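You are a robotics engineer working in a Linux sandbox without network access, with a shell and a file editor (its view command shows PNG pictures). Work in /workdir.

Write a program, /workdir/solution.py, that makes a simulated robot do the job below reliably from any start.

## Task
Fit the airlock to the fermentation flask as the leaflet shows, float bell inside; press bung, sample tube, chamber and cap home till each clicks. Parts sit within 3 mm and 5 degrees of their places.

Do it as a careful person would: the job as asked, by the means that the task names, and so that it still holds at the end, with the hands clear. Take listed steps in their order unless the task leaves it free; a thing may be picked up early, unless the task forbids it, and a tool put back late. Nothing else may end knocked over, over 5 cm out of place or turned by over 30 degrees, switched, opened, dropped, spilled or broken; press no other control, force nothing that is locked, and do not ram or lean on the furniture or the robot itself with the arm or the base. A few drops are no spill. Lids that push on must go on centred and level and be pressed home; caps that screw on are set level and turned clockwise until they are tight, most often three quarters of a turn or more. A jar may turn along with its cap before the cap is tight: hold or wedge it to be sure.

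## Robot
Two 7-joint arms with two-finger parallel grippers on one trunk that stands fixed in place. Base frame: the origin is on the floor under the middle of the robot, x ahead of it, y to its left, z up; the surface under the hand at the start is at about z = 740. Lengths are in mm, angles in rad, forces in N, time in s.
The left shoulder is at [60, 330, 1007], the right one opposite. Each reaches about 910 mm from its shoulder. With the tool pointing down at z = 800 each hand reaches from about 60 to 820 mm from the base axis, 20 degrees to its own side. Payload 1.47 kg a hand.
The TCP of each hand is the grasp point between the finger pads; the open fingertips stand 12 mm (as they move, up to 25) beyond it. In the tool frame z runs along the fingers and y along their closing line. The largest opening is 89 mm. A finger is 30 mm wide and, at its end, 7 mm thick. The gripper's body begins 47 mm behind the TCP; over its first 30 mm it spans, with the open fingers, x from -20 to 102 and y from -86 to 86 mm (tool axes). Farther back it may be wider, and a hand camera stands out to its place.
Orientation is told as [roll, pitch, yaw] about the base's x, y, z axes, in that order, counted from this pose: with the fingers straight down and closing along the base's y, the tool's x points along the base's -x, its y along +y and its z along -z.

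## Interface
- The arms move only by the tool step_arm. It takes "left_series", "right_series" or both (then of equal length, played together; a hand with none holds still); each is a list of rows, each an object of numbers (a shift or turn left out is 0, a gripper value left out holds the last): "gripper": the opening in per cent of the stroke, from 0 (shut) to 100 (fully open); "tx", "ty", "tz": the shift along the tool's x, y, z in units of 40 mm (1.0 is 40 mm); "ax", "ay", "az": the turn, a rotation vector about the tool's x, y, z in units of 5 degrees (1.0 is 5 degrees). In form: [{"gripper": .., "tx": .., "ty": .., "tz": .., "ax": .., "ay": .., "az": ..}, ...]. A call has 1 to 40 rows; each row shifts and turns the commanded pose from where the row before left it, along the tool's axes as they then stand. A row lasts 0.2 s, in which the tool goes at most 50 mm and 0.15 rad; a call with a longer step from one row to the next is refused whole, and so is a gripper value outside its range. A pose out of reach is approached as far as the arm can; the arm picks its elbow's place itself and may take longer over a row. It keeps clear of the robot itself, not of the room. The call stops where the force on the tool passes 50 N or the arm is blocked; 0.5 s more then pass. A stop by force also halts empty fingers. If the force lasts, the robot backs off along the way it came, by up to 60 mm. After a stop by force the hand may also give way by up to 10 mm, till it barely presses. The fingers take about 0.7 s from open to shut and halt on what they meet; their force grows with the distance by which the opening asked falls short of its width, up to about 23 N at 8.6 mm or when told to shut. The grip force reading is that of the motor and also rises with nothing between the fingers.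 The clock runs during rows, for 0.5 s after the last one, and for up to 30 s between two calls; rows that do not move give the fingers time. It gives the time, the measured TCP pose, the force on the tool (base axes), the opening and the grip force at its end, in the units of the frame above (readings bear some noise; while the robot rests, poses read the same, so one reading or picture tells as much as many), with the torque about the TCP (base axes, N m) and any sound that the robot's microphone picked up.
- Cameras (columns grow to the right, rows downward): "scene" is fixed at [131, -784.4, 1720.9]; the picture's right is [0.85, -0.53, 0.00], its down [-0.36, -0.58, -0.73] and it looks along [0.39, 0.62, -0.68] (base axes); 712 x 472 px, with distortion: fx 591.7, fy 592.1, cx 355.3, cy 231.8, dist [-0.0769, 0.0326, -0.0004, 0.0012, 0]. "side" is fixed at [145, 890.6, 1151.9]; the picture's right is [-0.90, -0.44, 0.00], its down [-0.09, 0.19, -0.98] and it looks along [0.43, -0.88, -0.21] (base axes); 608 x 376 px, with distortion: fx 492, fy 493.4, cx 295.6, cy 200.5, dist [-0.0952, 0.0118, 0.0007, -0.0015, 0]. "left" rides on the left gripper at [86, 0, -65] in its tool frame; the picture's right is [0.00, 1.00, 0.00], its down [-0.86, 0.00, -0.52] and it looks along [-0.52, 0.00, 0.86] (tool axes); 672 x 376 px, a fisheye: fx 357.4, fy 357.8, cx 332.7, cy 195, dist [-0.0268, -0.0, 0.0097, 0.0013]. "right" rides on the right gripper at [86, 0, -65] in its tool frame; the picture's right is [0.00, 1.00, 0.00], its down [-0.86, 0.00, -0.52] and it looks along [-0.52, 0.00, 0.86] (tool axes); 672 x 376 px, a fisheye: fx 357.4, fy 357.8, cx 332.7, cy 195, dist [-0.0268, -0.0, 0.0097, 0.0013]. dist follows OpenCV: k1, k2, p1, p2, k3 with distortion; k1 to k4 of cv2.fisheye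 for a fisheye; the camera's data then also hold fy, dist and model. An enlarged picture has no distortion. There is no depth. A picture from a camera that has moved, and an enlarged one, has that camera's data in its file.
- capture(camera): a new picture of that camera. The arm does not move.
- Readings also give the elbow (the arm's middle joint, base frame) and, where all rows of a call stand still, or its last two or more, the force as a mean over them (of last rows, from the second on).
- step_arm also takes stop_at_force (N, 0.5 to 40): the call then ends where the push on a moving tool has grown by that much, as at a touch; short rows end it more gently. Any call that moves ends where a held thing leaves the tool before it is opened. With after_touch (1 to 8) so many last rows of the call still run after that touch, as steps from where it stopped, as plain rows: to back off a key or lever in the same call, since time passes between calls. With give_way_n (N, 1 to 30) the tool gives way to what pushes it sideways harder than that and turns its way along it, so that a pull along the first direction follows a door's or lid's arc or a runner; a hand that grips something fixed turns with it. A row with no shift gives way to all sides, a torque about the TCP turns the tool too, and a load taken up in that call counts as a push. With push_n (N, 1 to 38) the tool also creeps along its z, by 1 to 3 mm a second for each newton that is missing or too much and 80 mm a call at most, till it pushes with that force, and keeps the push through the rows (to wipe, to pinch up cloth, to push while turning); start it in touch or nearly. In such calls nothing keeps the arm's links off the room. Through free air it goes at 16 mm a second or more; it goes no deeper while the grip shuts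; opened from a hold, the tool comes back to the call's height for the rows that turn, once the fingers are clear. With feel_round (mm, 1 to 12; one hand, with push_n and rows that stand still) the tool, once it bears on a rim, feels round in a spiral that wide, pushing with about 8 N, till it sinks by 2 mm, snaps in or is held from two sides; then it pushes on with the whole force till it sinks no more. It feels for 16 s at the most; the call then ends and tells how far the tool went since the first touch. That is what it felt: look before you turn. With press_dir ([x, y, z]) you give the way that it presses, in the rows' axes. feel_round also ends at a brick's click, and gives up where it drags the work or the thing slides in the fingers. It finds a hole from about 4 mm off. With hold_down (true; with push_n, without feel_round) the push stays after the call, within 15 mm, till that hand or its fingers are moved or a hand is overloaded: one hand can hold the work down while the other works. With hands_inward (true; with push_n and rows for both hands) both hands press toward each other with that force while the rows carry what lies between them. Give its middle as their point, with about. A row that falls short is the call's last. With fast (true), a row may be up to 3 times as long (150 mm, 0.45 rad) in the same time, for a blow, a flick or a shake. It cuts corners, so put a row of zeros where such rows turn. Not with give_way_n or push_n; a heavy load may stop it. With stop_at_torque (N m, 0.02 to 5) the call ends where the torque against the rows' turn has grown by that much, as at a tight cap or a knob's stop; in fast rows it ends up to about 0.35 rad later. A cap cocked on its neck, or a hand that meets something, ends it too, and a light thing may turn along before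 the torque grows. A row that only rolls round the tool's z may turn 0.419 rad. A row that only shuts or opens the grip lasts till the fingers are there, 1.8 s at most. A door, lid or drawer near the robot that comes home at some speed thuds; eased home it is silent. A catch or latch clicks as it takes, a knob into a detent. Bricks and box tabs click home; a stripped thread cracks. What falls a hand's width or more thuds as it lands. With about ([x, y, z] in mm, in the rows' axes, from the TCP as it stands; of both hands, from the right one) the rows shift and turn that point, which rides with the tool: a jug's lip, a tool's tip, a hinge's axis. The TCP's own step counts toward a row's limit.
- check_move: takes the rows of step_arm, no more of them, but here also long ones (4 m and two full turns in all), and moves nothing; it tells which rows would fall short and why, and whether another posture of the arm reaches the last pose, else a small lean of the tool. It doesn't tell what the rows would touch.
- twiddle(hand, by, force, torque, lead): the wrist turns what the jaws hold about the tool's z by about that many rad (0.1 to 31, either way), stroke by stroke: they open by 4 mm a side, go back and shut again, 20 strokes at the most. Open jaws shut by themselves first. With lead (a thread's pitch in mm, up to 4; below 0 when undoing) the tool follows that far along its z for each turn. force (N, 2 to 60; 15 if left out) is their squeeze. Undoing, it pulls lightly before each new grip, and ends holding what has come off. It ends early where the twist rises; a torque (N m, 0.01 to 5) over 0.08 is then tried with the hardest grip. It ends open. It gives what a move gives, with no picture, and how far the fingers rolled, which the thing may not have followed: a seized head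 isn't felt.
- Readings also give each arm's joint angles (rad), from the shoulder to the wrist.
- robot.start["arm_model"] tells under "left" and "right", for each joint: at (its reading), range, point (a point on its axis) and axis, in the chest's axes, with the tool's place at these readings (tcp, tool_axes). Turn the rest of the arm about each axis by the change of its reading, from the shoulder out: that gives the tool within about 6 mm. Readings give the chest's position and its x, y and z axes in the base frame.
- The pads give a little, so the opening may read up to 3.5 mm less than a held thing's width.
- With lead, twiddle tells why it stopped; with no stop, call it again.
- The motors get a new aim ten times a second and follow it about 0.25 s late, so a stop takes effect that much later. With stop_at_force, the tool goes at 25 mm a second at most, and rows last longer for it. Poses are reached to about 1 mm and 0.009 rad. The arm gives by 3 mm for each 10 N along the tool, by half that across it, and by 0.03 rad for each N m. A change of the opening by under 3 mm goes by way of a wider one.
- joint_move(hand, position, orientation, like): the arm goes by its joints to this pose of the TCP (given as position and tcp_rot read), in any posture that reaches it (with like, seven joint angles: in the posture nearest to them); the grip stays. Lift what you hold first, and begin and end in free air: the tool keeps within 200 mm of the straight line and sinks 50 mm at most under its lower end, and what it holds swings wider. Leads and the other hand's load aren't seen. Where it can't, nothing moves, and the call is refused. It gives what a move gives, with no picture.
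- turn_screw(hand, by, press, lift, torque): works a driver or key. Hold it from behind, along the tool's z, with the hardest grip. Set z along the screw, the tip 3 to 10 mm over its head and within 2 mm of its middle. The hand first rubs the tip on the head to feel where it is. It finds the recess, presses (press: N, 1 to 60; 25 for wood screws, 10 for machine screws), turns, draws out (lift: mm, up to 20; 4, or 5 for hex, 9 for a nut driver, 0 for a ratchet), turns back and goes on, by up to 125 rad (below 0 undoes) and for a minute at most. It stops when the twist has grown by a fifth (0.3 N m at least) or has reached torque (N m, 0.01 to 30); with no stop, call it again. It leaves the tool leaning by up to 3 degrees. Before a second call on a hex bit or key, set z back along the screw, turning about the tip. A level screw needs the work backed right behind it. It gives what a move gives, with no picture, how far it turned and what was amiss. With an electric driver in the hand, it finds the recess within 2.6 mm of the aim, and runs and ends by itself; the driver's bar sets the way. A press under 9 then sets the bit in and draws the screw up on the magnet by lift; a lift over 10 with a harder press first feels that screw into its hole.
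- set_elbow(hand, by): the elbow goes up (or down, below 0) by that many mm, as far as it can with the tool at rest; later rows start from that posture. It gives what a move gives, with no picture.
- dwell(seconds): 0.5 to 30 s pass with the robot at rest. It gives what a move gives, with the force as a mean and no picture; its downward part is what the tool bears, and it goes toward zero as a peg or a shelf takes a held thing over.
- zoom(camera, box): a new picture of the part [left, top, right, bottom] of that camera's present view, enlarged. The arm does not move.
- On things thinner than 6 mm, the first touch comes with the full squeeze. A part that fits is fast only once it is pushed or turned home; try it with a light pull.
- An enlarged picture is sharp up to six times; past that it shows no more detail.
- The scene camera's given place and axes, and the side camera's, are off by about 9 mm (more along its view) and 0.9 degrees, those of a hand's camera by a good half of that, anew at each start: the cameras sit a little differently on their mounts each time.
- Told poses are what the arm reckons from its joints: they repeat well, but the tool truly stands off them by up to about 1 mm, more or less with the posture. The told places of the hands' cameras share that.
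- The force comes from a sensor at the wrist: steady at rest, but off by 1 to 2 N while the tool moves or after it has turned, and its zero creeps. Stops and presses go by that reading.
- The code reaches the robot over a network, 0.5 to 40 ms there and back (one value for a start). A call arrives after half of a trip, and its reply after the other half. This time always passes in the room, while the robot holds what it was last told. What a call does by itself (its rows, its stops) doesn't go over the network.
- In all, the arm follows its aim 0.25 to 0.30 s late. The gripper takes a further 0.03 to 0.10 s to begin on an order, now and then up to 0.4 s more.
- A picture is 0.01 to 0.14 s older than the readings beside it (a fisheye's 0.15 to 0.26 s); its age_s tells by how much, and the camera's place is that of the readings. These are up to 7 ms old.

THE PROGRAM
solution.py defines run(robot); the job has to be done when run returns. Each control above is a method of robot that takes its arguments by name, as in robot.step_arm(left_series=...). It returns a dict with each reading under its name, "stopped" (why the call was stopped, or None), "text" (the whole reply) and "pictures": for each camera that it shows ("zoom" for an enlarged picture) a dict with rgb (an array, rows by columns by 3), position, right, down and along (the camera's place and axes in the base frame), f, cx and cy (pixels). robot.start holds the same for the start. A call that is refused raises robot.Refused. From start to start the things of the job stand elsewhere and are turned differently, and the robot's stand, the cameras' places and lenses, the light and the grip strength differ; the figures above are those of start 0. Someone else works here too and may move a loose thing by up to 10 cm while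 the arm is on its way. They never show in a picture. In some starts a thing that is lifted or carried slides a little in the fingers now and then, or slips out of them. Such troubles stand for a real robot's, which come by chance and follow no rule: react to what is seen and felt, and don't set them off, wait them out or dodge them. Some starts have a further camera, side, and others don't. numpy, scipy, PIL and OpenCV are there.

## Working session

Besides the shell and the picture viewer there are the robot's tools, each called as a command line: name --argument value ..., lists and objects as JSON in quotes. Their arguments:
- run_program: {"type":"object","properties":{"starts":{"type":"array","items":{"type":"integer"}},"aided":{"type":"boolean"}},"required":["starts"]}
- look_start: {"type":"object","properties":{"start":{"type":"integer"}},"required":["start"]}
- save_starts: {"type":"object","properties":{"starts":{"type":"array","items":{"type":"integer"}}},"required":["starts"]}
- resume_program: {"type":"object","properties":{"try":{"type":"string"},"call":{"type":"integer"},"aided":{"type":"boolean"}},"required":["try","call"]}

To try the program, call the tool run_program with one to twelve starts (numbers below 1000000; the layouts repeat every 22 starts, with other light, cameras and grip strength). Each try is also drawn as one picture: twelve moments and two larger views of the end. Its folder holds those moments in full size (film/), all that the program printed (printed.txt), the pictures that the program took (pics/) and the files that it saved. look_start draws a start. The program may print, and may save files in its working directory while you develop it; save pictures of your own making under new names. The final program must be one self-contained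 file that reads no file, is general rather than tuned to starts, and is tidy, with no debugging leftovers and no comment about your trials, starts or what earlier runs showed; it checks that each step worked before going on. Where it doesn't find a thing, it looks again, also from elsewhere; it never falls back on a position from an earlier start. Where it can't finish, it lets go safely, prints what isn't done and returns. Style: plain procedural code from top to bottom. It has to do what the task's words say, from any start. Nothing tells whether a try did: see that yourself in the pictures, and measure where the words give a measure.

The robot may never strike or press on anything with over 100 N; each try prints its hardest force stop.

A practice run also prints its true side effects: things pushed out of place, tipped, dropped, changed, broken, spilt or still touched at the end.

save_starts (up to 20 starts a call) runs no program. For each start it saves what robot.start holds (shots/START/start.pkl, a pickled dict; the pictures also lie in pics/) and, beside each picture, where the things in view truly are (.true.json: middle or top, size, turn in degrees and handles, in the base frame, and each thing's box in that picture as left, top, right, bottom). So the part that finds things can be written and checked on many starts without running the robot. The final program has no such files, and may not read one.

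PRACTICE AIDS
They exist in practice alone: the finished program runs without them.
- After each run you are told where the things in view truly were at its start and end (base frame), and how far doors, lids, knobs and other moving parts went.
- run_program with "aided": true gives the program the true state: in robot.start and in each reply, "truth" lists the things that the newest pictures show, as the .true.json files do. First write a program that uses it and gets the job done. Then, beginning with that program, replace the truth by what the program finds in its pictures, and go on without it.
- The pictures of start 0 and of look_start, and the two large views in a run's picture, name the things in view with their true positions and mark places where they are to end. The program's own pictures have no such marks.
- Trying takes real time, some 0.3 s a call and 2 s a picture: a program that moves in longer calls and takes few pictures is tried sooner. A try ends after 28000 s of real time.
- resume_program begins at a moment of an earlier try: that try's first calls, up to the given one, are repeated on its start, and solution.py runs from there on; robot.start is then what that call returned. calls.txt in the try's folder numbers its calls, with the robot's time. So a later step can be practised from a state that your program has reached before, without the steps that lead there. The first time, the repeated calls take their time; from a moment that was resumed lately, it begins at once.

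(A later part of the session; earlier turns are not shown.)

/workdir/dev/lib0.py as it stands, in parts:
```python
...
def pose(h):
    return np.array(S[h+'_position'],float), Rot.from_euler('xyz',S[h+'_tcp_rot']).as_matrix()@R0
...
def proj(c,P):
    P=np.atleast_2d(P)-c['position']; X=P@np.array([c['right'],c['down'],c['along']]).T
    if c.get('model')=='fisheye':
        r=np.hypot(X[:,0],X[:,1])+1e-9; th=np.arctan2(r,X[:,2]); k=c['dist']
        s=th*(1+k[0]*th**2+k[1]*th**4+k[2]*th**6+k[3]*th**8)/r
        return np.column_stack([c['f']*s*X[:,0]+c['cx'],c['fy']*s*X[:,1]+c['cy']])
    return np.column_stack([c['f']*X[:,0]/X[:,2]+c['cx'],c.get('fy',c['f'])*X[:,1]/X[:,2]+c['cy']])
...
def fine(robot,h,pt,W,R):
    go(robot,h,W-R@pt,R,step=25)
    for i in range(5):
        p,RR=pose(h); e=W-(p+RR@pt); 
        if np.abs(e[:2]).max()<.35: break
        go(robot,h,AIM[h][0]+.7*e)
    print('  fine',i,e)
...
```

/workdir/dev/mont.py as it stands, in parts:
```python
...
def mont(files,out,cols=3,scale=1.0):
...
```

View /workdir/dev/m.png

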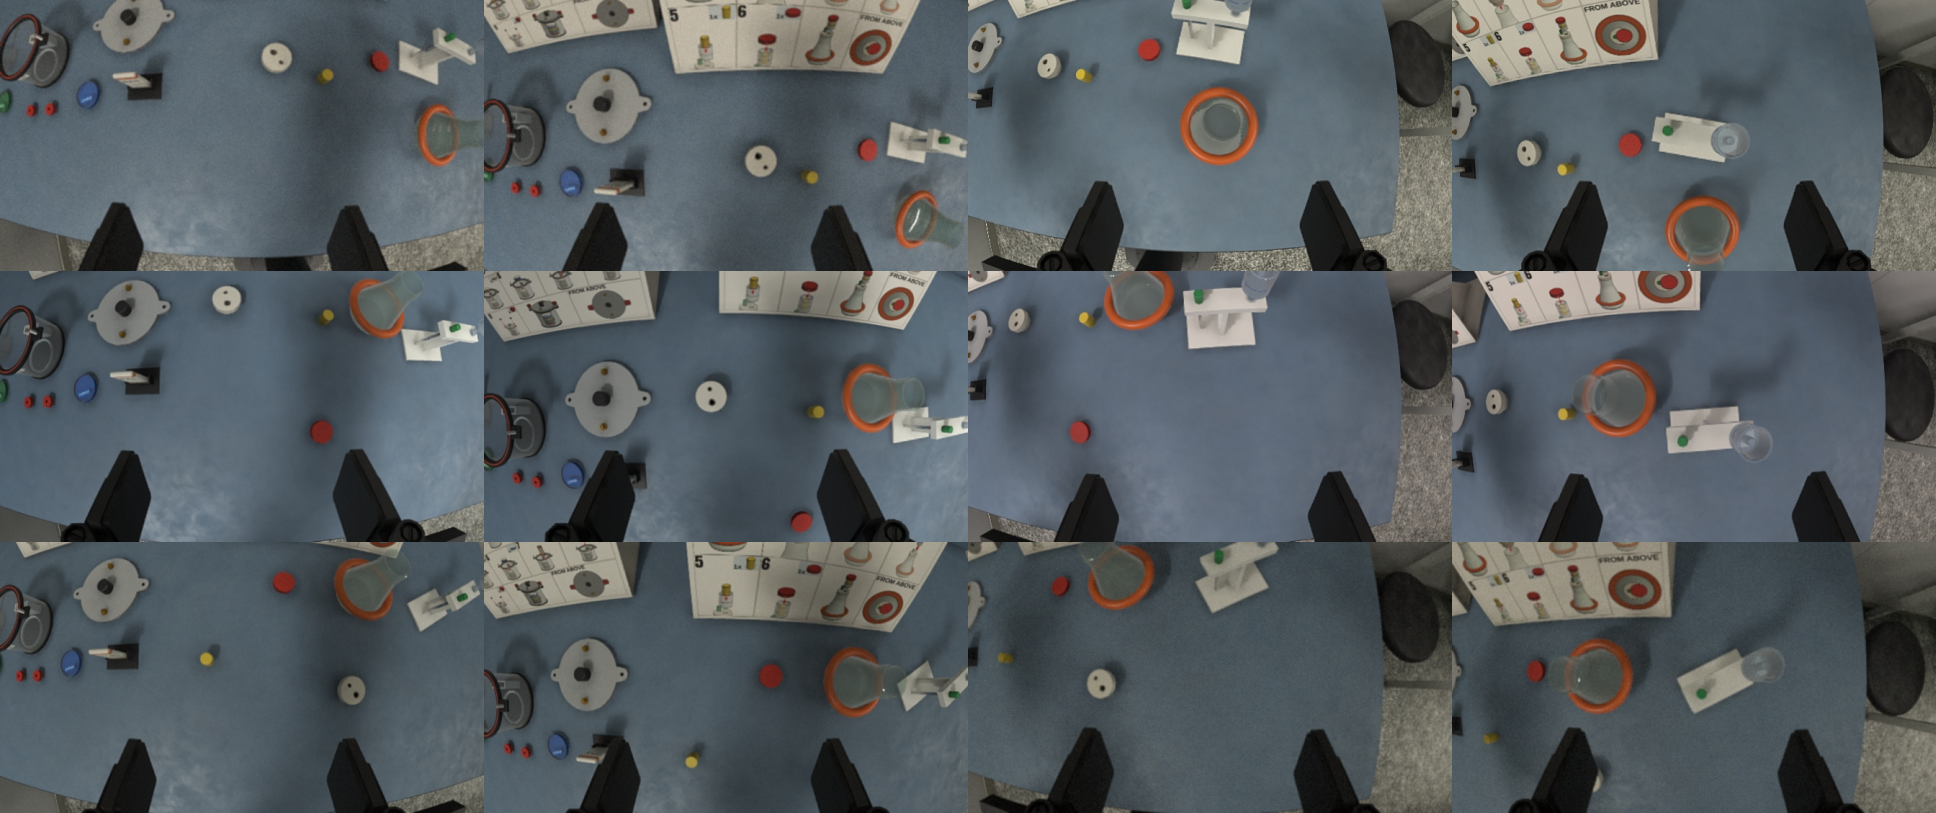

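View /workdir/dev/m2.png

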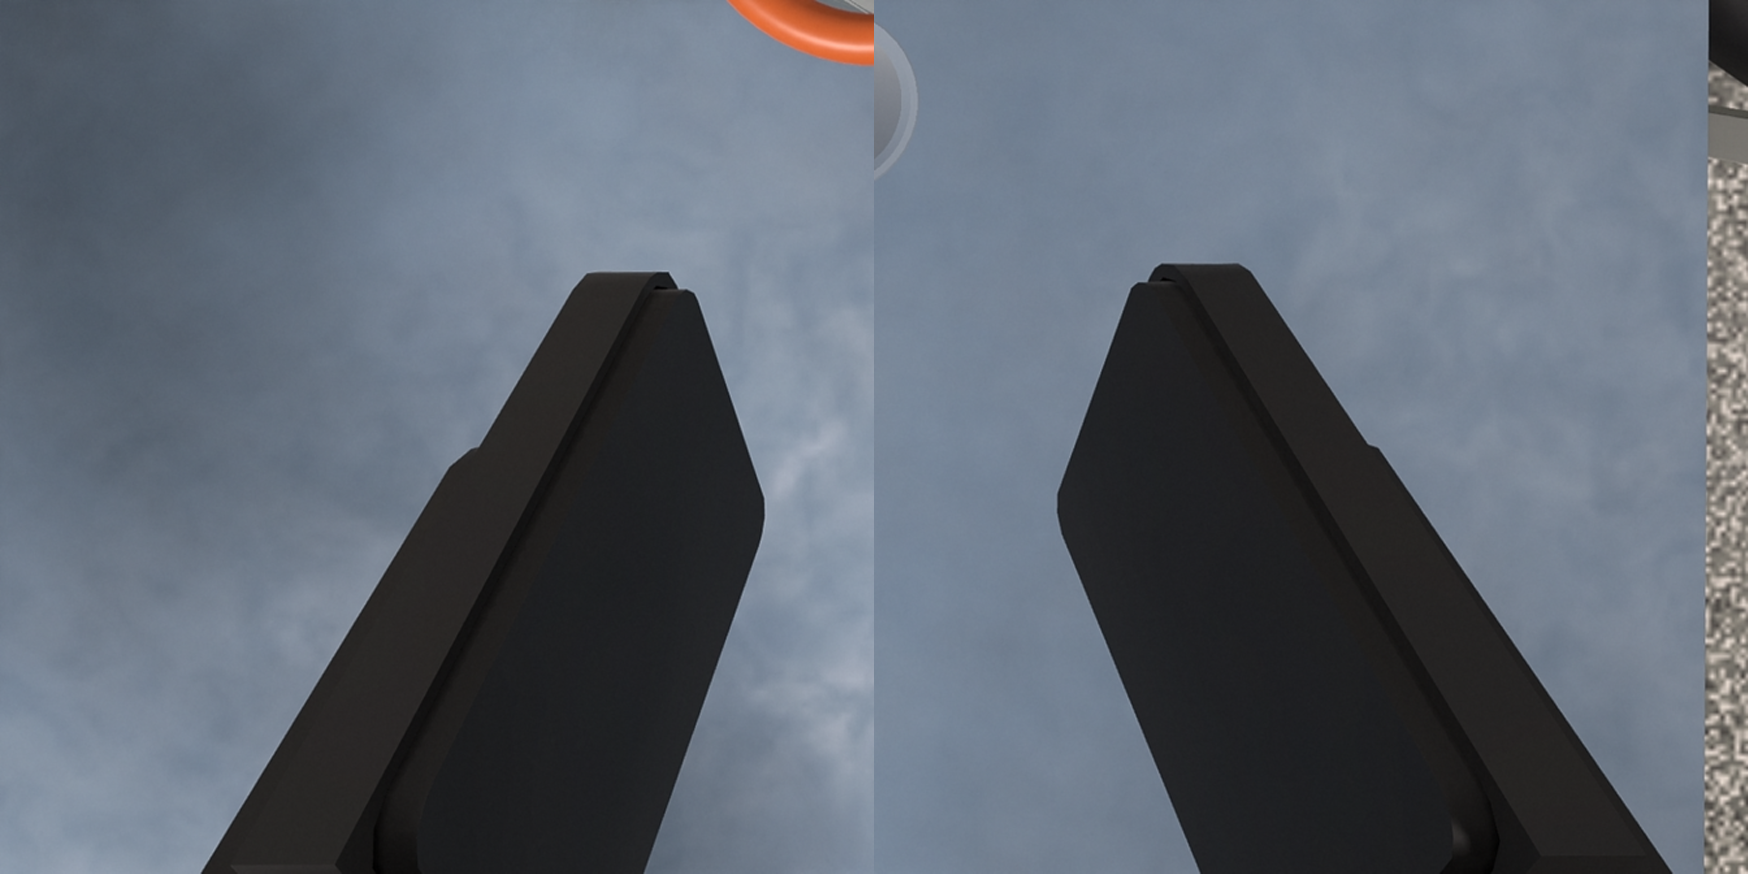

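```bash
cd /workdir; cat > dev/ba.py <<'E'
exec(open('dev/lib0.py').read())
import glob,itertools
from scipy.optimize import least_squares
def C(p): return np.array([p['right'],p['down'],p['along']]).T
Ms=[];Ts=[]
runs=sorted(glob.glob('runs/010_*'))
for d in runs:
    for n,p,s,t in pickle.load(open(d+'/log.pkl','rb')):
        h=n.split('_')[0]; R=Rot.from_euler('xyz',s[h+'_tcp_rot']).as_matrix()@R0
        Ms.append(R.T@C(p)); Ts.append(R.T@(p['position']-s[h+'_position']))
M=np.mean(Ms,0); print(M.round(5),np.mean(Ts,0),np.std(Ts,0),np.degrees(np.arctan2(-M[0,2],M[2,2])))
out={}
sift=cv2.SIFT_create(contrastThreshold=0.02,enable_precise_upscale=True)
for d in runs:
    L=[(n,p) for n,p,s,t in pickle.load(open(d+'/log.pkl','rb')) if '_f' not in n]
    F=[]
    for n,p in L:
        g=cv2.cvtColor(p['rgb'],cv2.COLOR_RGB2GRAY); k,de=sift.detectAndCompute(g,None)
        uv=np.array([x.pt for x in k]); K=np.array([[p['f'],0,p['cx']],[0,p['fy'],p['cy']],[0,0,1]])
        xy=cv2.fisheye.undistortPoints(uv[:,None],K,np.array(p['dist']))[:,0]; r=np.c_[xy,np.ones(len(xy))]; r/=np.linalg.norm(r,axis=1)[:,None]
        F.append((r,de))
    pairs=[]
    for i,j in itertools.combinations(range(len(L)),2):
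        m=cv2.BFMatcher().knnMatch(F[i][1],F[j][1],k=2); m=[(a.queryIdx,a.trainIdx) for a,b in m if a.distance<.7*b.distance]
        if len(m)>4: m=np.array(m); pairs.append((i,j,F[i][0][m[:,0]],F[j][0][m[:,1]]))
    def res(x,keep=None):
        cams=[]
        for n,p in L:
            o=0 if n[0]=='l' else 6
            cams.append((p['position']+C(p)@x[o:o+3],C(p)@Rot.from_rotvec(x[o+3:o+6]/1000).as_matrix()))
        e=[]
        for i,j,a,b in pairs:
            A=a@cams[i][1].T;B=b@cams[j][1].T;t=cams[j][0]-cams[i][0];t=t/np.linalg.norm(t)
            e.append((np.cross(A,B)@t)/np.sqrt((np.cross(A,t)**2).sum(1)+(np.cross(B,t)**2).sum(1))*357)
        e=np.concatenate(e); return e if keep is None else e[keep]
    x=np.zeros(12)
    for th,fs in((15,3),(4,1),(1.5,.4)):
        keep=np.abs(res(x))<th; x=least_squares(res,x,args=(keep,),loss='cauchy',f_scale=fs).x
    print(d,keep.sum(),np.median(np.abs(res(x,keep))).round(2),x.round(1)); out[d]=x
pickle.dump(out,open('dev/ba.pkl','wb'))
E
python3 dev/ba.py
```

```text
[[ 0.    -0.856 -0.517]
 [ 1.     0.    -0.   ]
 [ 0.    -0.517  0.856]] [ 86.409  -0.026 -64.722] [0.534 0.582 0.432] 31.123323211610426
runs/010_start0 1942 0.26 [ 3.3 -3.8  1.1  4.2 -7.5 -5.1 -2.2  2.2 -5.3 -1.5 -2.4  0.7]
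runs/010_start1 1270 0.19 [ 5.   0.7  7.2 -3.   2.1  5.9 -0.6 -0.2  1.   2.8  7.2 -3. ]
runs/010_start10 1180 0.2 [ 4.  -1.1 -5.9 -8.2 -5.1 -9.1 -0.2  0.3  9.2  1.   9.   0.8]
runs/010_start13 1386 0.28 [ 0.3 -0.6 -5.1 -1.  -3.7 13.4  1.8 -4.9  3.   2.   0.3 16. ]
runs/010_start2 1904 0.23 [-3.9 -2.3 -1.8  3.  -4.9 -2.7 -0.   3.7  3.8 -7.5  6.2  3.2]
runs/010_start3 1224 0.21 [  2.1  -8.6 -14.7   0.3  -1.6  -0.5  -0.2  -0.2  -4.8  -1.9  -0.4  -6.7]
runs/010_start4 2029 0.22 [  3.7  -5.2  -7.2  -3.8  -7.   -7.2   3.9   2.  -12.2   2.6   0.3  -2. ]
runs/010_start7 1603 0.36 [ -2.1   6.3  -1.7   2.9   4.5  19.1   1.   -2.9  16.7  -8.5 -10.1  13.7]
runs/010_start8 1336 0.22 [-1.8 -0.1 -5.1  2.8 -7.1 13.  -3.3  0.8  7.6 -2.7  5.5 -6. ]
runs/010_start9 1691 0.28 [-0.9 -2.2 -9.2  6.3  2.8  1.6  1.4  2.7  0.4 -3.3 -0.  -3.9]
```

```bash
cd /workdir; cat > dev/fing.py <<'E'
exec(open('dev/lib0.py').read())
import glob
from scipy.optimize import least_squares
from scipy import ndimage
def C(p): return np.array([p['right'],p['down'],p['along']]).T
a=np.radians(31.12); M0=np.array([[0,-np.cos(a),-np.sin(a)],[1,0,0],[0,-np.sin(a),np.cos(a)]])
BA=pickle.load(open('dev/ba.pkl','rb'))
D=[]
for d in sorted(BA):
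    L=pickle.load(open(d+'/log.pkl','rb'))
    for k,h in enumerate(('left','right')):
        T=[];W=[]
        for n,p,s,t in L:
            if n.startswith(h):
                R=Rot.from_euler('xyz',s[h+'_tcp_rot']).as_matrix()@R0
                T.append(R.T@(p['position']-s[h+'_position'])); W.append(Rot.from_matrix(M0.T@R.T@C(p)).as_rotvec()*1000)
        if d[-1] in '01': print(d,h,np.mean(T,0),np.std(T,0),np.mean(W,0),np.std(W,0))
        x=BA[d][6*k:6*k+6].copy(); x[:3]+=M0.T@(np.mean(T,0)-[86.4,0,-64.7])
        D.append(([p for n,p,s,t in L if n.startswith(h+'_f')],x,d,h))
pickle.dump(D,open('dev/fd.pkl','wb'))
def cam(p,x):
    c=dict(p); c['position']=np.array([86.4,0,-64.7])+M0@x[:3]; Q=M0@Rot.from_rotvec(x[3:]/1000).as_matrix()
    c['right'],c['down'],c['along']=Q.T; return c
E0=np.array([[[15,51.4,-3],[15,51.4,8]],[[8.5,58,-17],[8.5,58,-3]],[[14,48,11.3],[14,50.5,11.3]],[[10,44.4,11],[-10,44.4,11]],[[-14,44.4,6],[-14,44.4,-14]]])
ims=[]
for pics,x,d,h in D[::4][:4]:
    for p,sg in zip(pics,(-1,1)):
        im=p['rgb'][:,:,::-1].copy()
        for e in E0:
            uv=proj(cam(p,x),e*[1,sg,1]); cv2.line(im,tuple(uv[0].astype(int)),tuple(uv[1].astype(int)),(0,255,0),1)
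        ims.append(im)
import sys; sys.path.insert(0,'dev'); from mont import mont; mont(ims,'dev/m.png',4,.7)
E
python3 dev/fing.py
```

```text
runs/010_start0 left [ 86.542   0.273 -64.223] [0.265 0.277 0.17 ] [-0.062 -0.498  0.771] [0.261 0.394 0.575]
runs/010_start0 right [ 86.513  -0.441 -64.985] [0.495 0.479 0.142] [ 0.001 -0.435  0.176] [1.109 0.444 0.393]
runs/010_start1 left [ 86.121   0.176 -64.571] [0.204 0.299 0.145] [ 0.368 -0.423 -0.277] [1.085 1.043 0.816]
runs/010_start1 right [ 86.643  -0.081 -64.658] [0.341 0.459 0.181] [ 0.594 -0.737 -0.358] [1.251 0.988 0.408]
runs/010_start10 left [ 85.846   0.021 -64.606] [0.411 0.428 0.261] [-0.905  0.953 -0.68 ] [0.359 0.315 0.615]
runs/010_start10 right [ 87.155   0.219 -64.751] [0.678 0.634 0.339] [-0.987  0.374 -1.414] [0.836 0.683 0.533]
```

View /workdir/dev/m.png

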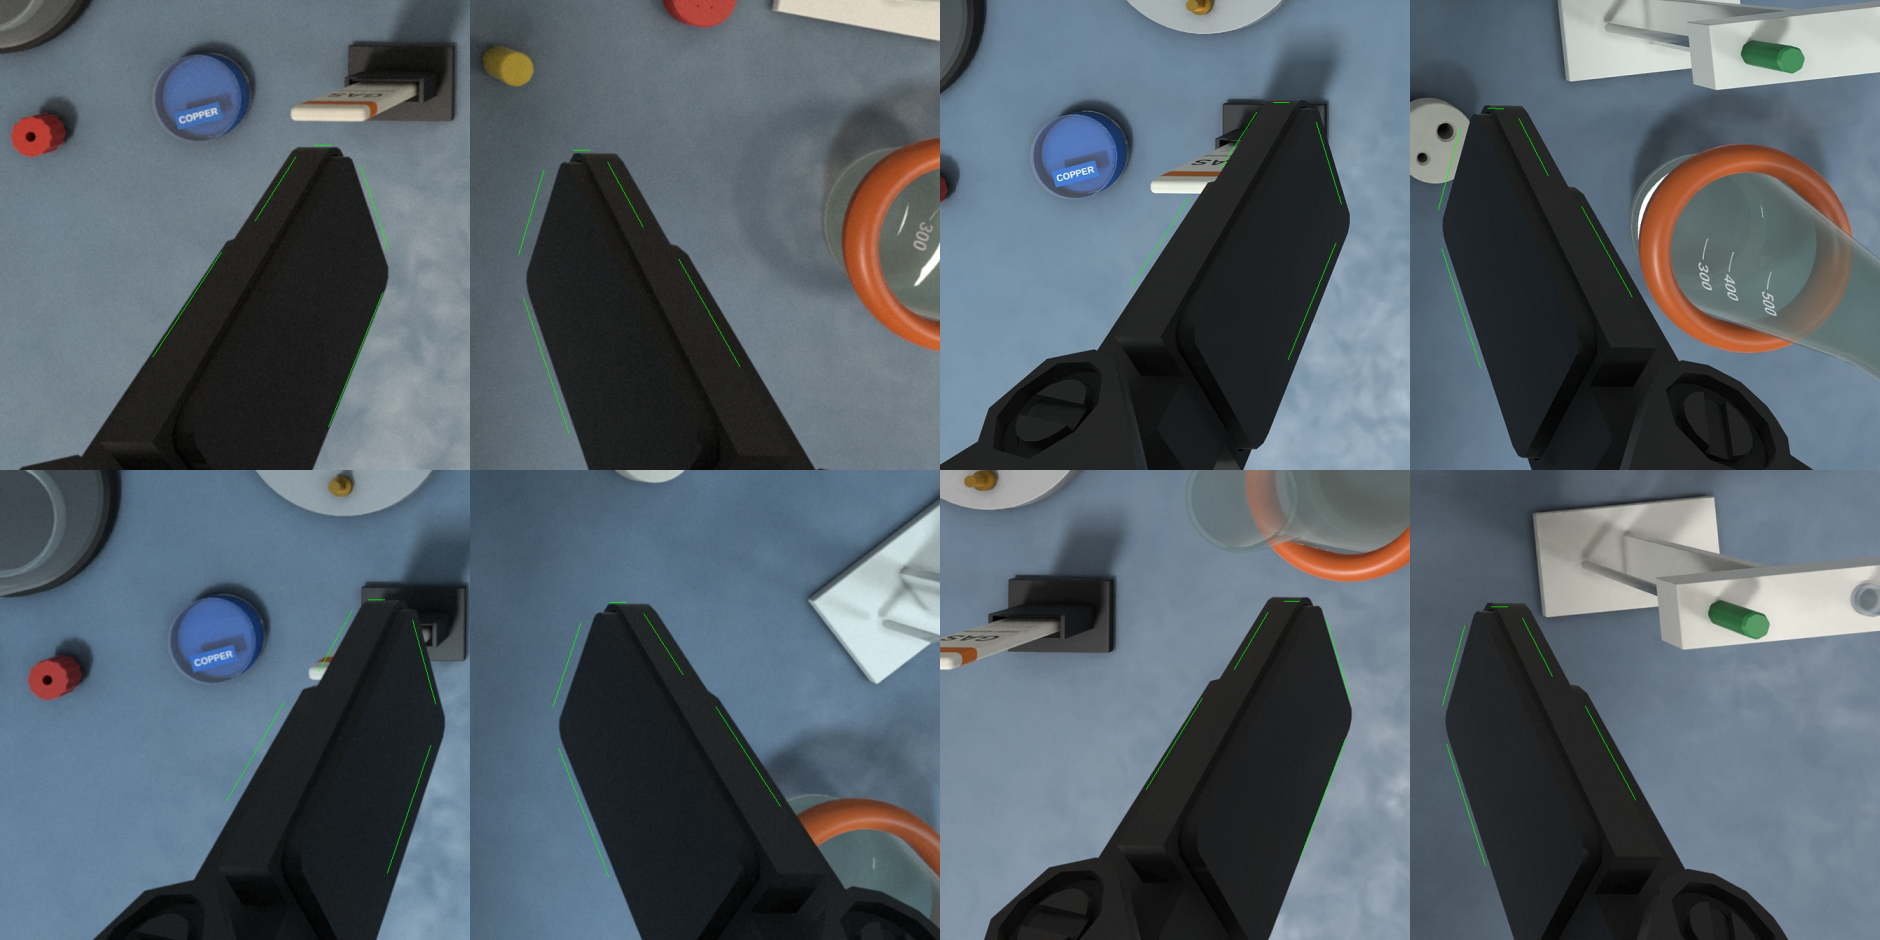

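```bash
cd /workdir; mkdir -p src; cat > src/b_core.py <<'E'


# ---------------------------------------------------------------- geometry

def unit(v):
    return v / (np.linalg.norm(v, axis=-1, keepdims=True) + 1e-12)


def turn(rotvec):
    return cv2.Rodrigues(np.asarray(rotvec, float))[0]


def rotvec(R):
    return Rotation.from_matrix(R).as_rotvec()


def heading(degrees):
    return np.array([np.cos(np.radians(degrees)), np.sin(np.radians(degrees)), 0.0])


def bearing(v):
    return np.degrees(np.arctan2(v[1], v[0]))


def angle(a, b):
    return np.degrees(np.arccos(np.clip(unit(a) @ unit(b), -1, 1)))


def wrap(degrees):
    return (degrees + 180) % 360 - 180


def swing(a, b):
    """The least rotation that takes direction a to direction b."""
    axis = np.cross(a, b)
    if np.linalg.norm(axis) < 1e-6:
        axis = np.cross(a, [0.6, 0.8, 0.01])
    return turn(unit(axis) * np.radians(angle(a, b)))


def tool_axes(azimuth, tilt):
    """Fingers down and leaning out by tilt toward azimuth, camera on the far side."""
    out, c, s = heading(azimuth), np.cos(np.radians(tilt)), np.sin(np.radians(tilt))
    x, z = c * out + s * UP, s * out - c * UP
    return np.column_stack([x, np.cross(z, x), z])


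def project(view, points):
    X = (points - view["eye"]) @ view["axes"]
    depth = np.maximum(X[..., 2], 1.0)
    scale = 1 / depth
    if view["dist"] is not None:
        r = np.hypot(X[..., 0], X[..., 1]) + 1e-9
        t = np.arctan2(r, X[..., 2])
        scale = t * np.polyval([*view["dist"][::-1], 1], np.minimum(t, 1.4) ** 2) / r
    return X[..., :2] * scale[..., None] * view["focal"] + view["centre"]


def sight(view, uv):
    """Unit directions of the rays through these pixels."""
    xy = (np.asarray(uv, float) - view["centre"]) / view["focal"]
    if view["dist"] is not None:
        r = np.linalg.norm(xy, axis=-1, keepdims=True) + 1e-9
        t = r
        for _ in range(4):
            t = r / np.polyval([*view["dist"][::-1], 1], t ** 2)
        xy = xy * np.tan(t) / r
    return unit(np.concatenate([xy, np.ones_like(xy[..., :1])], -1)) @ view["axes"].T


def at_height(view, uv, z):
    ray = sight(view, uv)
    return view["eye"] + ray * (z - view["eye"][2]) / np.minimum(ray[..., 2:], -0.05)


def in_picture(view, uv, margin=2):
    h, w = view["rgb"].shape[:2]
    return ((uv[..., 0] > margin) & (uv[..., 0] < w - 1 - margin)
            & (uv[..., 1] > margin) & (uv[..., 1] < h - 1 - margin))


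def sample(image, uv):
    uv = uv.astype(np.float32)
    flat = uv.reshape(-1, uv.shape[-2], 2)
    return cv2.remap(image, flat, None, cv2.INTER_LINEAR).reshape(uv.shape[:-1] + image.shape[2:])


# ------------------------------------------------------------ edge fitting

def edge_strength(view, uv, normal, blur):
    """Contrast across the expected edges, less the contrast along them."""
    if blur not in view:
        image = cv2.GaussianBlur(np.log(view["rgb"].astype(np.float32) + 25), (0, 0), blur)
        view[blur] = [cv2.Sobel(image, -1, *d, scale=blur / 8) for d in ((1, 0), (0, 1))]
    gx, gy = (sample(g, uv) for g in view[blur])
    nx, ny = normal[..., :1], normal[..., 1:]
    across = np.linalg.norm(gx * nx + gy * ny, axis=-1)
    along = np.linalg.norm(gx * ny - gy * nx, axis=-1)
    return np.maximum(across - along, 0) * in_picture(view, uv)


def edges_in(view, points, tangents, R, p):
    uv = project(view, points @ R.T + p)
    along = unit(project(view, (points + 0.1 * tangents) @ R.T + p) - uv)
    return uv, along[:, ::-1] * [1, -1]


def edge_score(view, edges, R, p, blur, shifts=np.zeros((1, 3))):
    """How well (0 to 1) the picture bears out these edges, for each shift of the pose."""
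    points, tangents = edges
    if len(points) < 8:
        return np.zeros(len(shifts))
    normal = edges_in(view, points, tangents, R, p)[1]
    strength = edge_strength(view, project(view, points @ R.T + p + shifts[:, None]), normal, blur)
    return (strength / (strength + FAINT_EDGE)).mean(axis=1)


def refine(views, outline, R, p, freedom, reaches=(10, 6, 4, 2.5, 2.5)):
    """Pull a body's pose onto the edges in the views.

    outline(view, R, p) gives edge points and their tangents in the body's frame. Each row
    of freedom is a twist (shift, turn) that the pose may make, as large as its uncertainty.
    Returns the pose and the share of the outline that lies on an edge.
    """
    moved, share = np.zeros(len(freedom)), 0.0
    for reach in reaches:
        offsets = np.arange(-2 * reach, 2 * reach + 0.1, 0.5)
        slopes, misses, weights = [], [], []
        for view in views:
            points, tangents = outline(view, R, p)
            if len(points) < 8:
                continue
            uv, normal = edges_in(view, points, tangents, R, p)
            strength = edge_strength(view, uv[:, None] + offsets[:, None] * normal[:, None],
                                     normal[:, None], 1.3)
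            mid = strength[:, 1:-1]
            peaks = np.sqrt(mid) * (mid >= strength[:, :-2]) * (mid > strength[:, 2:])
            k = (peaks * np.exp(-0.5 * (offsets[1:-1] / reach) ** 2)).argmax(axis=1) + 1
            a, b, c = (strength[np.arange(len(k)), k + d] for d in (-1, 0, 1))
            misses.append(offsets[k] + np.clip(0.25 * (c - a) / (2 * b - a - c + 1e-9), -0.5, 0.5))
            weights.append(b / (b + FAINT_EDGE))
            arm = points @ R.T
            nudged = p + arm + 1e-3 * (freedom[:, None, :3] + np.cross(freedom[:, None, 3:], arm))
            slopes.append(1e3 * ((project(view, nudged) - uv) * normal).sum(-1).T)
        if not slopes:
            return R, p, 0.0
        J, miss, weight = np.vstack(slopes), np.concatenate(misses), np.concatenate(weights)
        step = np.zeros(len(freedom))
        for width in (1, 0.5, 0.3, 0.3):
            w = weight / (1 + ((miss - J @ step) / (width * reach)) ** 2) ** 2 / 4
            step = np.linalg.solve(J.T * w @ J + np.eye(len(step)), J.T * w @ miss - moved)
        moved += step
        R, p = turn(step @ freedom[:, 3:]) @ R, p + step @ freedom[:, :3]
        share = np.mean((np.abs(miss - J @ step) < 2) & (weight > 0.4))
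    return R, p, share


def twists(shifts=(), turns=()):
    return np.array([[*s, 0, 0, 0] for s in shifts] + [[0, 0, 0, *np.radians(t)] for t in turns])


def lattice(a, b, count):
    """A square grid of shifts from -a to a and from -b to b."""
    k = np.linspace(-1, 1, count)
    return (k[:, None, None] * a + k[None, :, None] * b).reshape(-1, 3)
E
cat > dev/fing2.py <<'E'
import cv2,numpy as np,pickle,sys
from scipy.spatial.transform import Rotation
from scipy.optimize import least_squares
np.set_printoptions(precision=2,suppress=True,linewidth=160)
UP=np.array([0,0,1.]);FAINT_EDGE=0.012
exec(open('src/b_core.py').read())
a=np.radians(31.12); M0=np.array([[0,-np.cos(a),-np.sin(a)],[1,0,0],[0,-np.sin(a),np.cos(a)]]); C0=np.array([86.4,0,-64.7])
D=pickle.load(open('dev/fd.pkl','rb'))
E=np.array([[[15,52.4,-2],[15,52.4,8]],[[8.5,58.5,-17],[8.5,58.5,-3]],[[14,48.7,11.2],[14,51.5,11.2]],[[10,45,11],[-10,45,11]],[[-14,45,6],[-14,45,-12]]])
def mk(p): return dict(rgb=p['rgb'],eye=C0,axes=M0,focal=np.array([p['f'],p['f']]),centre=np.array([p['cx'],p['cy']]),dist=None)
def pts(E,sg,n=16):
    k=np.linspace(0,1,n)[:,None,None]; e=E*[1,sg,1]
    return (e[:,0]*(1-k)+e[:,1]*k).reshape(-1,3),np.tile(unit(e[:,1]-e[:,0]),(n,1))
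def calib(V,E):
    ol=lambda v,R,p:pts(E,v['side'])
    best=(0,None)
    for d in np.arange(-24,25,3.):
        sh=lattice(M0[:,0]*14,M0[:,1]*14,29)+d*M0[:,2]
        s=sum(edge_score(v,pts(E,v['side'],5),np.eye(3),np.zeros(3),5,sh) for v in V)
        if s.max()>best[0]: best=(s.max(),sh[s.argmax()])
    return refine(V,ol,np.eye(3),best[1],twists(np.eye(3)*5,np.eye(3)*1),(14,10,6,4,2.5,2.5,2.5))
def tox(R,p): return np.r_[M0.T@(R.T@(C0-p)-C0),rotvec(M0.T@R.T@M0)*1000]
VV=[]
for pics,x,d,h in D:
    V=[mk(p) for p in pics]; V[0]['side']=-1; V[1]['side']=1; VV.append(V)
for it in range(3):
    obs=[];X=[]
    for V,(pics,x,d,h) in zip(VV,D):
        R,p,sh=calib(V,E); X.append(tox(R,p))
        if it==2: print(d[9:],h,round(sh,2),tox(R,p),tox(R,p)-x)
        for v in V:
            P,T=pts(E,v['side']); uv,n=edges_in(v,P,T,R,p); o=np.arange(-8,8.01,.1)
            s=edge_strength(v,uv[:,None]+o[:,None]*n[:,None],n[:,None],1.3); w=np.maximum(s-.6*s.max(1,keepdims=True),0)+1e-9
            obs.append((len(X)-1,v,uv+n*((w*o).sum(1)/w.sum(1))[:,None],n,s.max(1)>.05))
    X=np.array(X); BAx=np.array([d[1] for d in D]); print('diff to BA',(X-BAx).mean(0),(X-BAx).std(0),'mean',X.mean(0))
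    def unpack(z):
        e=E+z[:15].reshape(5,1,3)+z[15:30].reshape(5,1,3)*np.array([-1,1])[:,None]
        return e,z[30:].reshape(-1,6)
    def res(z):
        e,Xs=unpack(z); r=[]
        for i,v,uv,n,ok in obs:
            w=dict(v); w['eye']=C0+M0@Xs[i,:3]; w['axes']=M0@turn(Xs[i,3:]/1000)
            r.append(np.tanh((((project(w,pts(e,v['side'])[0])-uv)*n).sum(1)*ok)/1.5)*1.5)
        return np.concatenate(r+[((Xs-BAx)/[1,1,1,3,3,3]).ravel()*.3,z[:15]*.5,z[15:30]*3])
    o=least_squares(res,np.r_[np.zeros(30),X.ravel()],max_nfev=15); E=unpack(o.x)[0]; print('rms',np.sqrt(np.mean(o.fun[:-150]**2)))
print(repr(E))
E
time python3 dev/fing2.py
```

```text
diff to BA [ -0.6   -1.07   0.23 -13.27   1.42  -3.33] [ 1.9   0.78  2.35  3.79 10.99  5.03] mean [ -0.06  -1.73  -0.95 -13.94   0.83  -1.26]
rms 0.2621311440892099
diff to BA [-0.51  0.04 -0.06  1.37  0.63 -3.23] [1.48 0.86 2.37 1.59 4.37 4.37] mean [ 0.04 -0.63 -1.24  0.7   0.03 -1.16]
rms 0.24189555964106893
start0 left 0.97 [ 2.4  -3.9   3.02  4.71 -4.06 -7.64] [-1.13  0.26  1.62  0.49  3.46 -2.54]
start0 right 0.96 [-1.42  4.39 -4.81 -0.11 -6.9   0.47] [ 1.18  2.14  0.82  1.35 -4.54 -0.2 ]
start1 left 0.97 [ 4.03  2.53  6.96 -0.61  4.76  6.08] [-1.19  1.68 -0.48  2.34  2.64  0.2 ]
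start1 right 0.96 [ 0.1   0.16 -1.53  3.45  3.4  -3.39] [ 0.81  0.6  -2.45  0.67 -3.8  -0.37]
start10 left 0.94 [ 2.81 -0.34 -6.63 -7.33 -3.69 -7.91] [-1.19  0.38 -1.07  0.92  1.38  1.2 ]
start10 right 0.94 [1.13 0.88 8.78 3.23 3.52 1.1 ] [ 1.08  1.17 -0.    2.22 -5.47  0.26]
start13 left 0.96 [-2.   -0.88 -2.19 -2.16  3.24  4.14] [-2.44 -0.1   2.77 -1.2   6.99 -9.22]
start13 right 0.96 [ 1.6  -3.92  0.49  5.03  0.67  3.81] [  0.13   0.95  -2.25   3.01   0.32 -12.22]
start2 left 0.95 [-5.32 -2.8  -2.13  2.28 -1.81 -3.88] [-1.81 -0.28 -0.74 -0.67  3.09 -1.23]
start2 right 0.94 [-0.83  4.18  3.22 -6.46  3.64  3.26] [-0.18  0.51 -0.04  1.   -2.59  0.01]
start3 left 0.98 [  1.2   -8.16 -13.54   1.49   1.99  -0.01] [-1.03  0.6   0.53  1.22  3.58  0.46]
start3 right 0.97 [ 0.6   0.8  -5.86  2.13 -3.96 -7.4 ] [ 1.35  1.03 -0.72  4.03 -3.53 -0.65]
start4 left 0.96 [ 2.1  -4.08 -6.66 -2.1  -2.24 -8.9 ] [-1.02  1.07  0.27  1.66  4.79 -1.7 ]
start4 right 0.96 [  3.27   2.4  -10.76   3.25  -2.36  -3.58] [-0.93 -0.37  1.86  0.67 -2.68 -1.61]
start7 left 0.94 [-2.02  6.42 -0.91  4.69  6.31  4.23] [  0.46   0.39   0.42   1.83   1.84 -14.85]
start7 right 0.95 [ -2.31  -3.35   7.47 -10.05  -3.32   6.79] [-4.02 -1.01 -8.59 -1.51  6.79 -6.96]
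start8 left 0.96 [-3.3  -1.36 -1.91 -0.79 -2.3   6.2 ] [-1.33 -1.46  2.97 -3.61  4.84 -6.85]
start8 right 0.94 [-1.16  1.66  7.56 -2.46  0.33 -9.48] [ 1.58  0.73  0.27  0.2  -5.18 -3.45]
start9 left 0.95 [-2.17 -2.95 -7.59  2.96  6.73 -1.24] [-1.75 -0.77  1.47 -3.36  3.96 -2.88]
start9 right 0.95 [ 2.24  2.02 -1.16 -4.29 -4.18 -5.63] [ 1.4  -0.49 -1.22 -0.99 -4.18 -1.77]
diff to BA [-0.5   0.35 -0.23  0.51  0.59 -3.22] [1.45 0.88 2.38 1.9  4.08 4.37] mean [ 0.05 -0.31 -1.41 -0.16 -0.01 -1.15]
rms 0.3603713234948202
array([[[ 15.5 ,  51.6 ,   3.46],
        [ 15.33,  51.63,  13.31]],

       [[  7.62,  58.4 ,  -2.4 ],
        [  7.54,  58.35,  11.33]],

       [[ 14.7 ,  48.22,   9.05],
        [ 14.69,  51.  ,   9.07]],

       [[ 15.87,  44.58,   9.36],
        [ -3.95,  44.57,   9.24]],

       [[-15.03,  44.55,  -0.73],
        [-15.03,  44.57, -18.49]]])
real	0m27.518s
user	0m35.346s
sys	0m0.753s
```

```bash
cd /workdir; python3 - <<'E'
s=open('dev/fing2.py').read()
s=s.replace("E=np.array([[[15,52.4,-2],[15,52.4,8]],[[8.5,58.5,-17],[8.5,58.5,-3]],[[14,48.7,11.2],[14,51.5,11.2]],[[10,45,11],[-10,45,11]],[[-14,45,6],[-14,45,-12]]])",
"E=np.array([[[15.4,51.6,-3],[15.4,51.6,6]],[[7.6,58.4,-18],[7.6,58.4,-3]],[[14.7,48.2,9.05],[14.7,51,9.05]],[[10,44.55,9.3],[-10,44.55,9.3]],[[-15,44.55,4],[-15,44.55,-14]]])\nMK=(np.abs(E[:,1]-E[:,0])<.01)[:,None,:]")
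s=s.replace("e=E+z[:15].reshape(5,1,3)+z[15:30].reshape(5,1,3)*np.array([-1,1])[:,None]","e=E+MK*(z[:15].reshape(5,1,3)+TILT*z[15:30].reshape(5,1,3)*np.array([-1,1])[:,None])")
s=s.replace("UP=","TILT=float(sys.argv[1]);UP=",1).replace("z[:15]*.5","z[:15]*.1").replace("if it==2: print","if it==2 and TILT==0: print")
open('dev/fing2.py','w').write(s)
E
python3 dev/fing2.py 0; python3 dev/fing2.py 1
```

```text
diff to BA [-0.49  1.48 -0.55  2.52  0.49 -3.17] [1.51 0.86 2.4  1.66 4.69 4.37] mean [ 0.06  0.81 -1.73  1.85 -0.11 -1.1 ]
rms 0.2689879327310892
diff to BA [-0.53  0.28 -0.04  5.71  0.82 -3.27] [1.47 0.93 2.27 1.62 3.86 4.25] mean [ 0.02 -0.39 -1.22  5.04  0.22 -1.2 ]
rms 0.34004872220018467
start0 left 0.93 [ 2.57 -4.56  3.54  7.79 -4.07 -7.58] [-0.96 -0.41  2.14  3.58  3.45 -2.47]
start0 right 0.93 [-1.62  4.56 -4.85  5.73 -6.23  0.08] [ 0.98  2.3   0.78  7.19 -3.86 -0.59]
start1 left 0.94 [4.26 2.38 7.65 4.08 4.99 6.34] [-0.97  1.53  0.21  7.03  2.87  0.45]
start1 right 0.94 [ 0.02 -0.22 -1.28  6.76  3.91 -3.62] [ 0.73  0.21 -2.2   3.98 -3.29 -0.61]
start10 left 0.94 [ 2.75 -0.4  -6.87 -1.31 -2.2  -8.61] [-1.25  0.32 -1.31  6.93  2.86  0.5 ]
start10 right 0.93 [1.23 0.38 9.69 5.33 3.22 1.26] [ 1.18  0.67  0.91  4.32 -5.77  0.42]
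start13 left 0.95 [-2.07 -1.2  -2.06  2.52  3.06  4.42] [-2.51 -0.42  2.89  3.48  6.81 -8.93]
start13 right 0.94 [ 1.72 -4.66  0.9   7.34  0.48  4.22] [  0.26   0.21  -1.84   5.32   0.14 -11.82]
start2 left 0.92 [-6.   -3.29 -1.95  5.54  0.31 -5.85] [-2.49 -0.77 -0.56  2.59  5.21 -3.2 ]
start2 right 0.95 [-0.9   4.03  3.75 -3.03  3.68  3.24] [-0.25  0.36  0.49  4.44 -2.54 -0.  ]
start3 left 0.96 [  1.38  -8.88 -14.07   5.72   1.47   0.41] [-0.85 -0.12 -0.    5.45  3.06  0.87]
start3 right 0.94 [ 0.46  0.01 -5.68  1.2  -2.89 -7.8 ] [ 1.21  0.23 -0.54  3.1  -2.46 -1.06]
start4 left 0.93 [ 2.28 -4.44 -6.84  3.39 -2.36 -8.59] [-0.84  0.71  0.09  7.15  4.66 -1.39]
start4 right 0.96 [  3.34   2.16 -11.05   6.23  -1.54  -3.68] [-0.86 -0.61  1.57  3.65 -1.86 -1.71]
start7 left 0.92 [-2.03  6.52 -0.66  8.9   5.58  4.46] [  0.45   0.48   0.67   6.04   1.11 -14.63]
start7 right 0.92 [-2.34 -3.79  8.14 -4.74 -4.16  7.18] [-4.05 -1.46 -7.91  3.8   5.95 -6.57]
start8 left 0.93 [-3.41 -1.46 -1.86  6.04 -2.85  6.35] [-1.44 -1.56  3.02  3.22  4.29 -6.69]
start8 right 0.93 [-1.26  1.42  8.3   1.91  0.45 -9.7 ] [ 1.48  0.5   1.02  4.58 -5.06 -3.67]
start9 left 0.91 [-2.03 -3.15 -7.86  9.8   5.27  0.02] [-1.61 -0.96  1.2   3.48  2.51 -1.62]
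start9 right 0.94 [ 2.23  1.71 -0.88 -1.2  -3.23 -5.9 ] [ 1.39 -0.8  -0.94  2.11 -3.23 -2.04]
diff to BA [-0.52  0.02 -0.02  4.57  0.74 -3.24] [1.46 0.92 2.27 1.55 3.84 4.22] mean [ 0.03 -0.64 -1.2   3.9   0.15 -1.17]
rms 0.34659755956731564
array([[[ 11.24,  55.41,  -3.  ],
        [ 11.24,  55.41,   6.  ]],

       [[  2.7 ,  62.82, -18.  ],
        [  2.7 ,  62.82,  -3.  ]],

       [[  9.93,  48.2 ,  16.58],
        [  9.93,  51.  ,  16.58]],

       [[ 10.  ,  48.03,  16.62],
        [-10.  ,  48.03,  16.62]],

       [[-21.78,  47.93,   4.  ],
        [-21.78,  47.93, -14.  ]]])
diff to BA [-0.49  1.48 -0.55  2.52  0.49 -3.17] [1.51 0.86 2.4  1.66 4.69 4.37] mean [ 0.06  0.81 -1.73  1.85 -0.11 -1.1 ]
rms 0.26142854873502164
diff to BA [-0.52  0.3  -0.07  1.15  0.79 -3.24] [1.45 0.94 2.25 1.52 3.68 4.23] mean [ 0.02 -0.36 -1.25  0.48  0.19 -1.17]
rms 0.3589222613335443
diff to BA [-0.52  0.05 -0.03  0.21  0.74 -3.25] [1.44 0.92 2.27 1.53 3.71 4.24] mean [ 0.03 -0.62 -1.21 -0.46  0.15 -1.18]
rms 0.3137784171619463
array([[[ 11.97,  54.7 ,  -3.  ],
        [ 11.8 ,  54.79,   6.  ]],

       [[  3.55,  62.07, -18.  ],
        [  3.5 ,  62.01,  -3.  ]],

       [[ 10.21,  48.2 ,  15.61],
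        [ 10.68,  51.  ,  15.11]],

       [[ 10.  ,  47.47,  15.34],
        [-10.  ,  47.45,  15.22]],

       [[-20.72,  47.36,   4.  ],
        [-20.67,  47.35, -14.  ]]])
```

```bash
cd /workdir; python3 - <<'E'
s=open('dev/fing2.py').read()
s=s.replace("z[:15]*.1,z[15:30]*3]","z[:15]*.1,z[15:30]*np.repeat([3,3,300,3,3],3),(e[3:,:,1].mean(1)-44.5)*300]").replace("if it==2 and TILT==0","if it==4").replace("range(3)","range(5)")
s=s.replace("[[14.7,48.2,9.05],[14.7,51,9.05]]","[[14.7,48.2,9.05],[14.7,50.8,9.05]]")
open('dev/fing2.py','w').write(s)
E
python3 dev/fing2.py 1 | tail -40
```

```text
diff to BA [-0.51  0.04 -0.07  0.14  0.63 -3.21] [1.47 0.86 2.4  1.57 4.28 4.39] mean [ 0.04 -0.62 -1.25 -0.53  0.03 -1.14]
rms 0.2603983492254535
diff to BA [-0.51  0.05 -0.09  0.18  0.63 -3.21] [1.47 0.86 2.4  1.55 4.3  4.41] mean [ 0.04 -0.62 -1.27 -0.5   0.03 -1.14]
rms 0.25948941311573775
start0 left 1.0 [ 2.37 -4.25  3.17  3.5  -3.95 -7.69] [-1.16 -0.09  1.77 -0.71  3.56 -2.58]
start0 right 1.0 [-1.42  4.22 -4.69  1.01 -6.88  0.47] [ 1.19  1.96  0.94  2.48 -4.51 -0.2 ]
start1 left 1.0 [3.91 2.3  7.   0.04 5.49 5.9 ] [-1.31  1.45 -0.45  2.99  3.37  0.01]
start1 right 1.0 [ 0.14 -0.15 -1.38  2.91  3.03 -3.26] [ 0.86  0.28 -2.3   0.13 -4.17 -0.25]
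start10 left 0.99 [ 2.69 -0.58 -6.46 -7.17 -2.84 -7.93] [-1.31  0.14 -0.9   1.07  2.23  1.18]
start10 right 0.99 [1.19 0.44 8.91 1.33 2.97 1.24] [ 1.14  0.73  0.12  0.32 -6.02  0.41]
start13 left 1.0 [-2.07 -1.15 -2.06 -2.28  3.84  3.91] [-2.51 -0.37  2.89 -1.32  7.58 -9.44]
start13 right 1.0 [ 1.57 -4.29  0.66  3.66  0.78  3.82] [  0.11   0.57  -2.08   1.63   0.44 -12.21]
start2 left 0.99 [-5.27 -3.08 -1.99  1.97 -1.88 -3.92] [-1.76 -0.56 -0.6  -0.98  3.02 -1.26]
start2 right 1.0 [-0.78  3.83  3.33 -7.07  3.24  3.4 ] [-0.12  0.16  0.07  0.39 -2.99  0.16]
start3 left 1.0 [  1.3   -8.49 -13.26   0.33   1.25   0.18] [-0.93  0.27  0.81  0.06  2.84  0.64]
start3 right 1.0 [ 0.55  0.2  -5.58 -1.03 -3.6  -7.44] [ 1.3   0.43 -0.44  0.86 -3.18 -0.69]
start4 left 1.0 [ 2.09 -4.27 -6.51 -1.71 -2.19 -8.85] [-1.04  0.87  0.42  2.05  4.83 -1.64]
start4 right 1.0 [  3.26   2.09 -10.56   2.95  -2.43  -3.55] [-0.94 -0.68  2.06  0.36 -2.75 -1.58]
start7 left 0.99 [-2.05  6.11 -0.78  4.52  6.67  4.18] [  0.43   0.07   0.55   1.66   2.2  -14.91]
start7 right 1.0 [-2.27 -3.58  7.53 -9.9  -3.57  6.91] [-3.98 -1.24 -8.53 -1.36  6.54 -6.84]
start8 left 1.0 [-3.28 -1.51 -1.81  0.21 -2.26  6.15] [-1.32 -1.61  3.07 -2.61  4.88 -6.9 ]
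start8 right 1.0 [-1.05  1.41  7.61 -2.14 -0.44 -9.19] [ 1.69  0.48  0.33  0.52 -5.95 -3.17]
start9 left 0.99 [-2.3  -3.05 -7.48  4.34  7.73 -1.55] [-1.88 -0.87  1.59 -1.98  4.97 -3.19]
start9 right 1.0 [ 2.25  1.63 -0.99 -5.49 -4.4  -5.57] [ 1.41 -0.89 -1.05 -2.18 -4.4  -1.71]
diff to BA [-0.51  0.06 -0.09  0.17  0.62 -3.21] [1.47 0.86 2.39 1.54 4.31 4.4 ] mean [ 0.04 -0.61 -1.27 -0.5   0.03 -1.14]
rms 0.2594322910719445
array([[[ 16.51,  51.41,  -3.  ],
        [ 16.38,  51.48,   6.  ]],

       [[  8.53,  58.38, -18.  ],
        [  8.61,  58.23,  -3.  ]],

       [[ 15.53,  48.2 ,   9.97],
        [ 15.53,  50.8 ,   9.97]],

       [[ 10.  ,  44.52,  10.23],
        [-10.  ,  44.48,  10.08]],

       [[-14.12,  44.48,   4.  ],
        [-14.21,  44.52, -14.  ]]])
```

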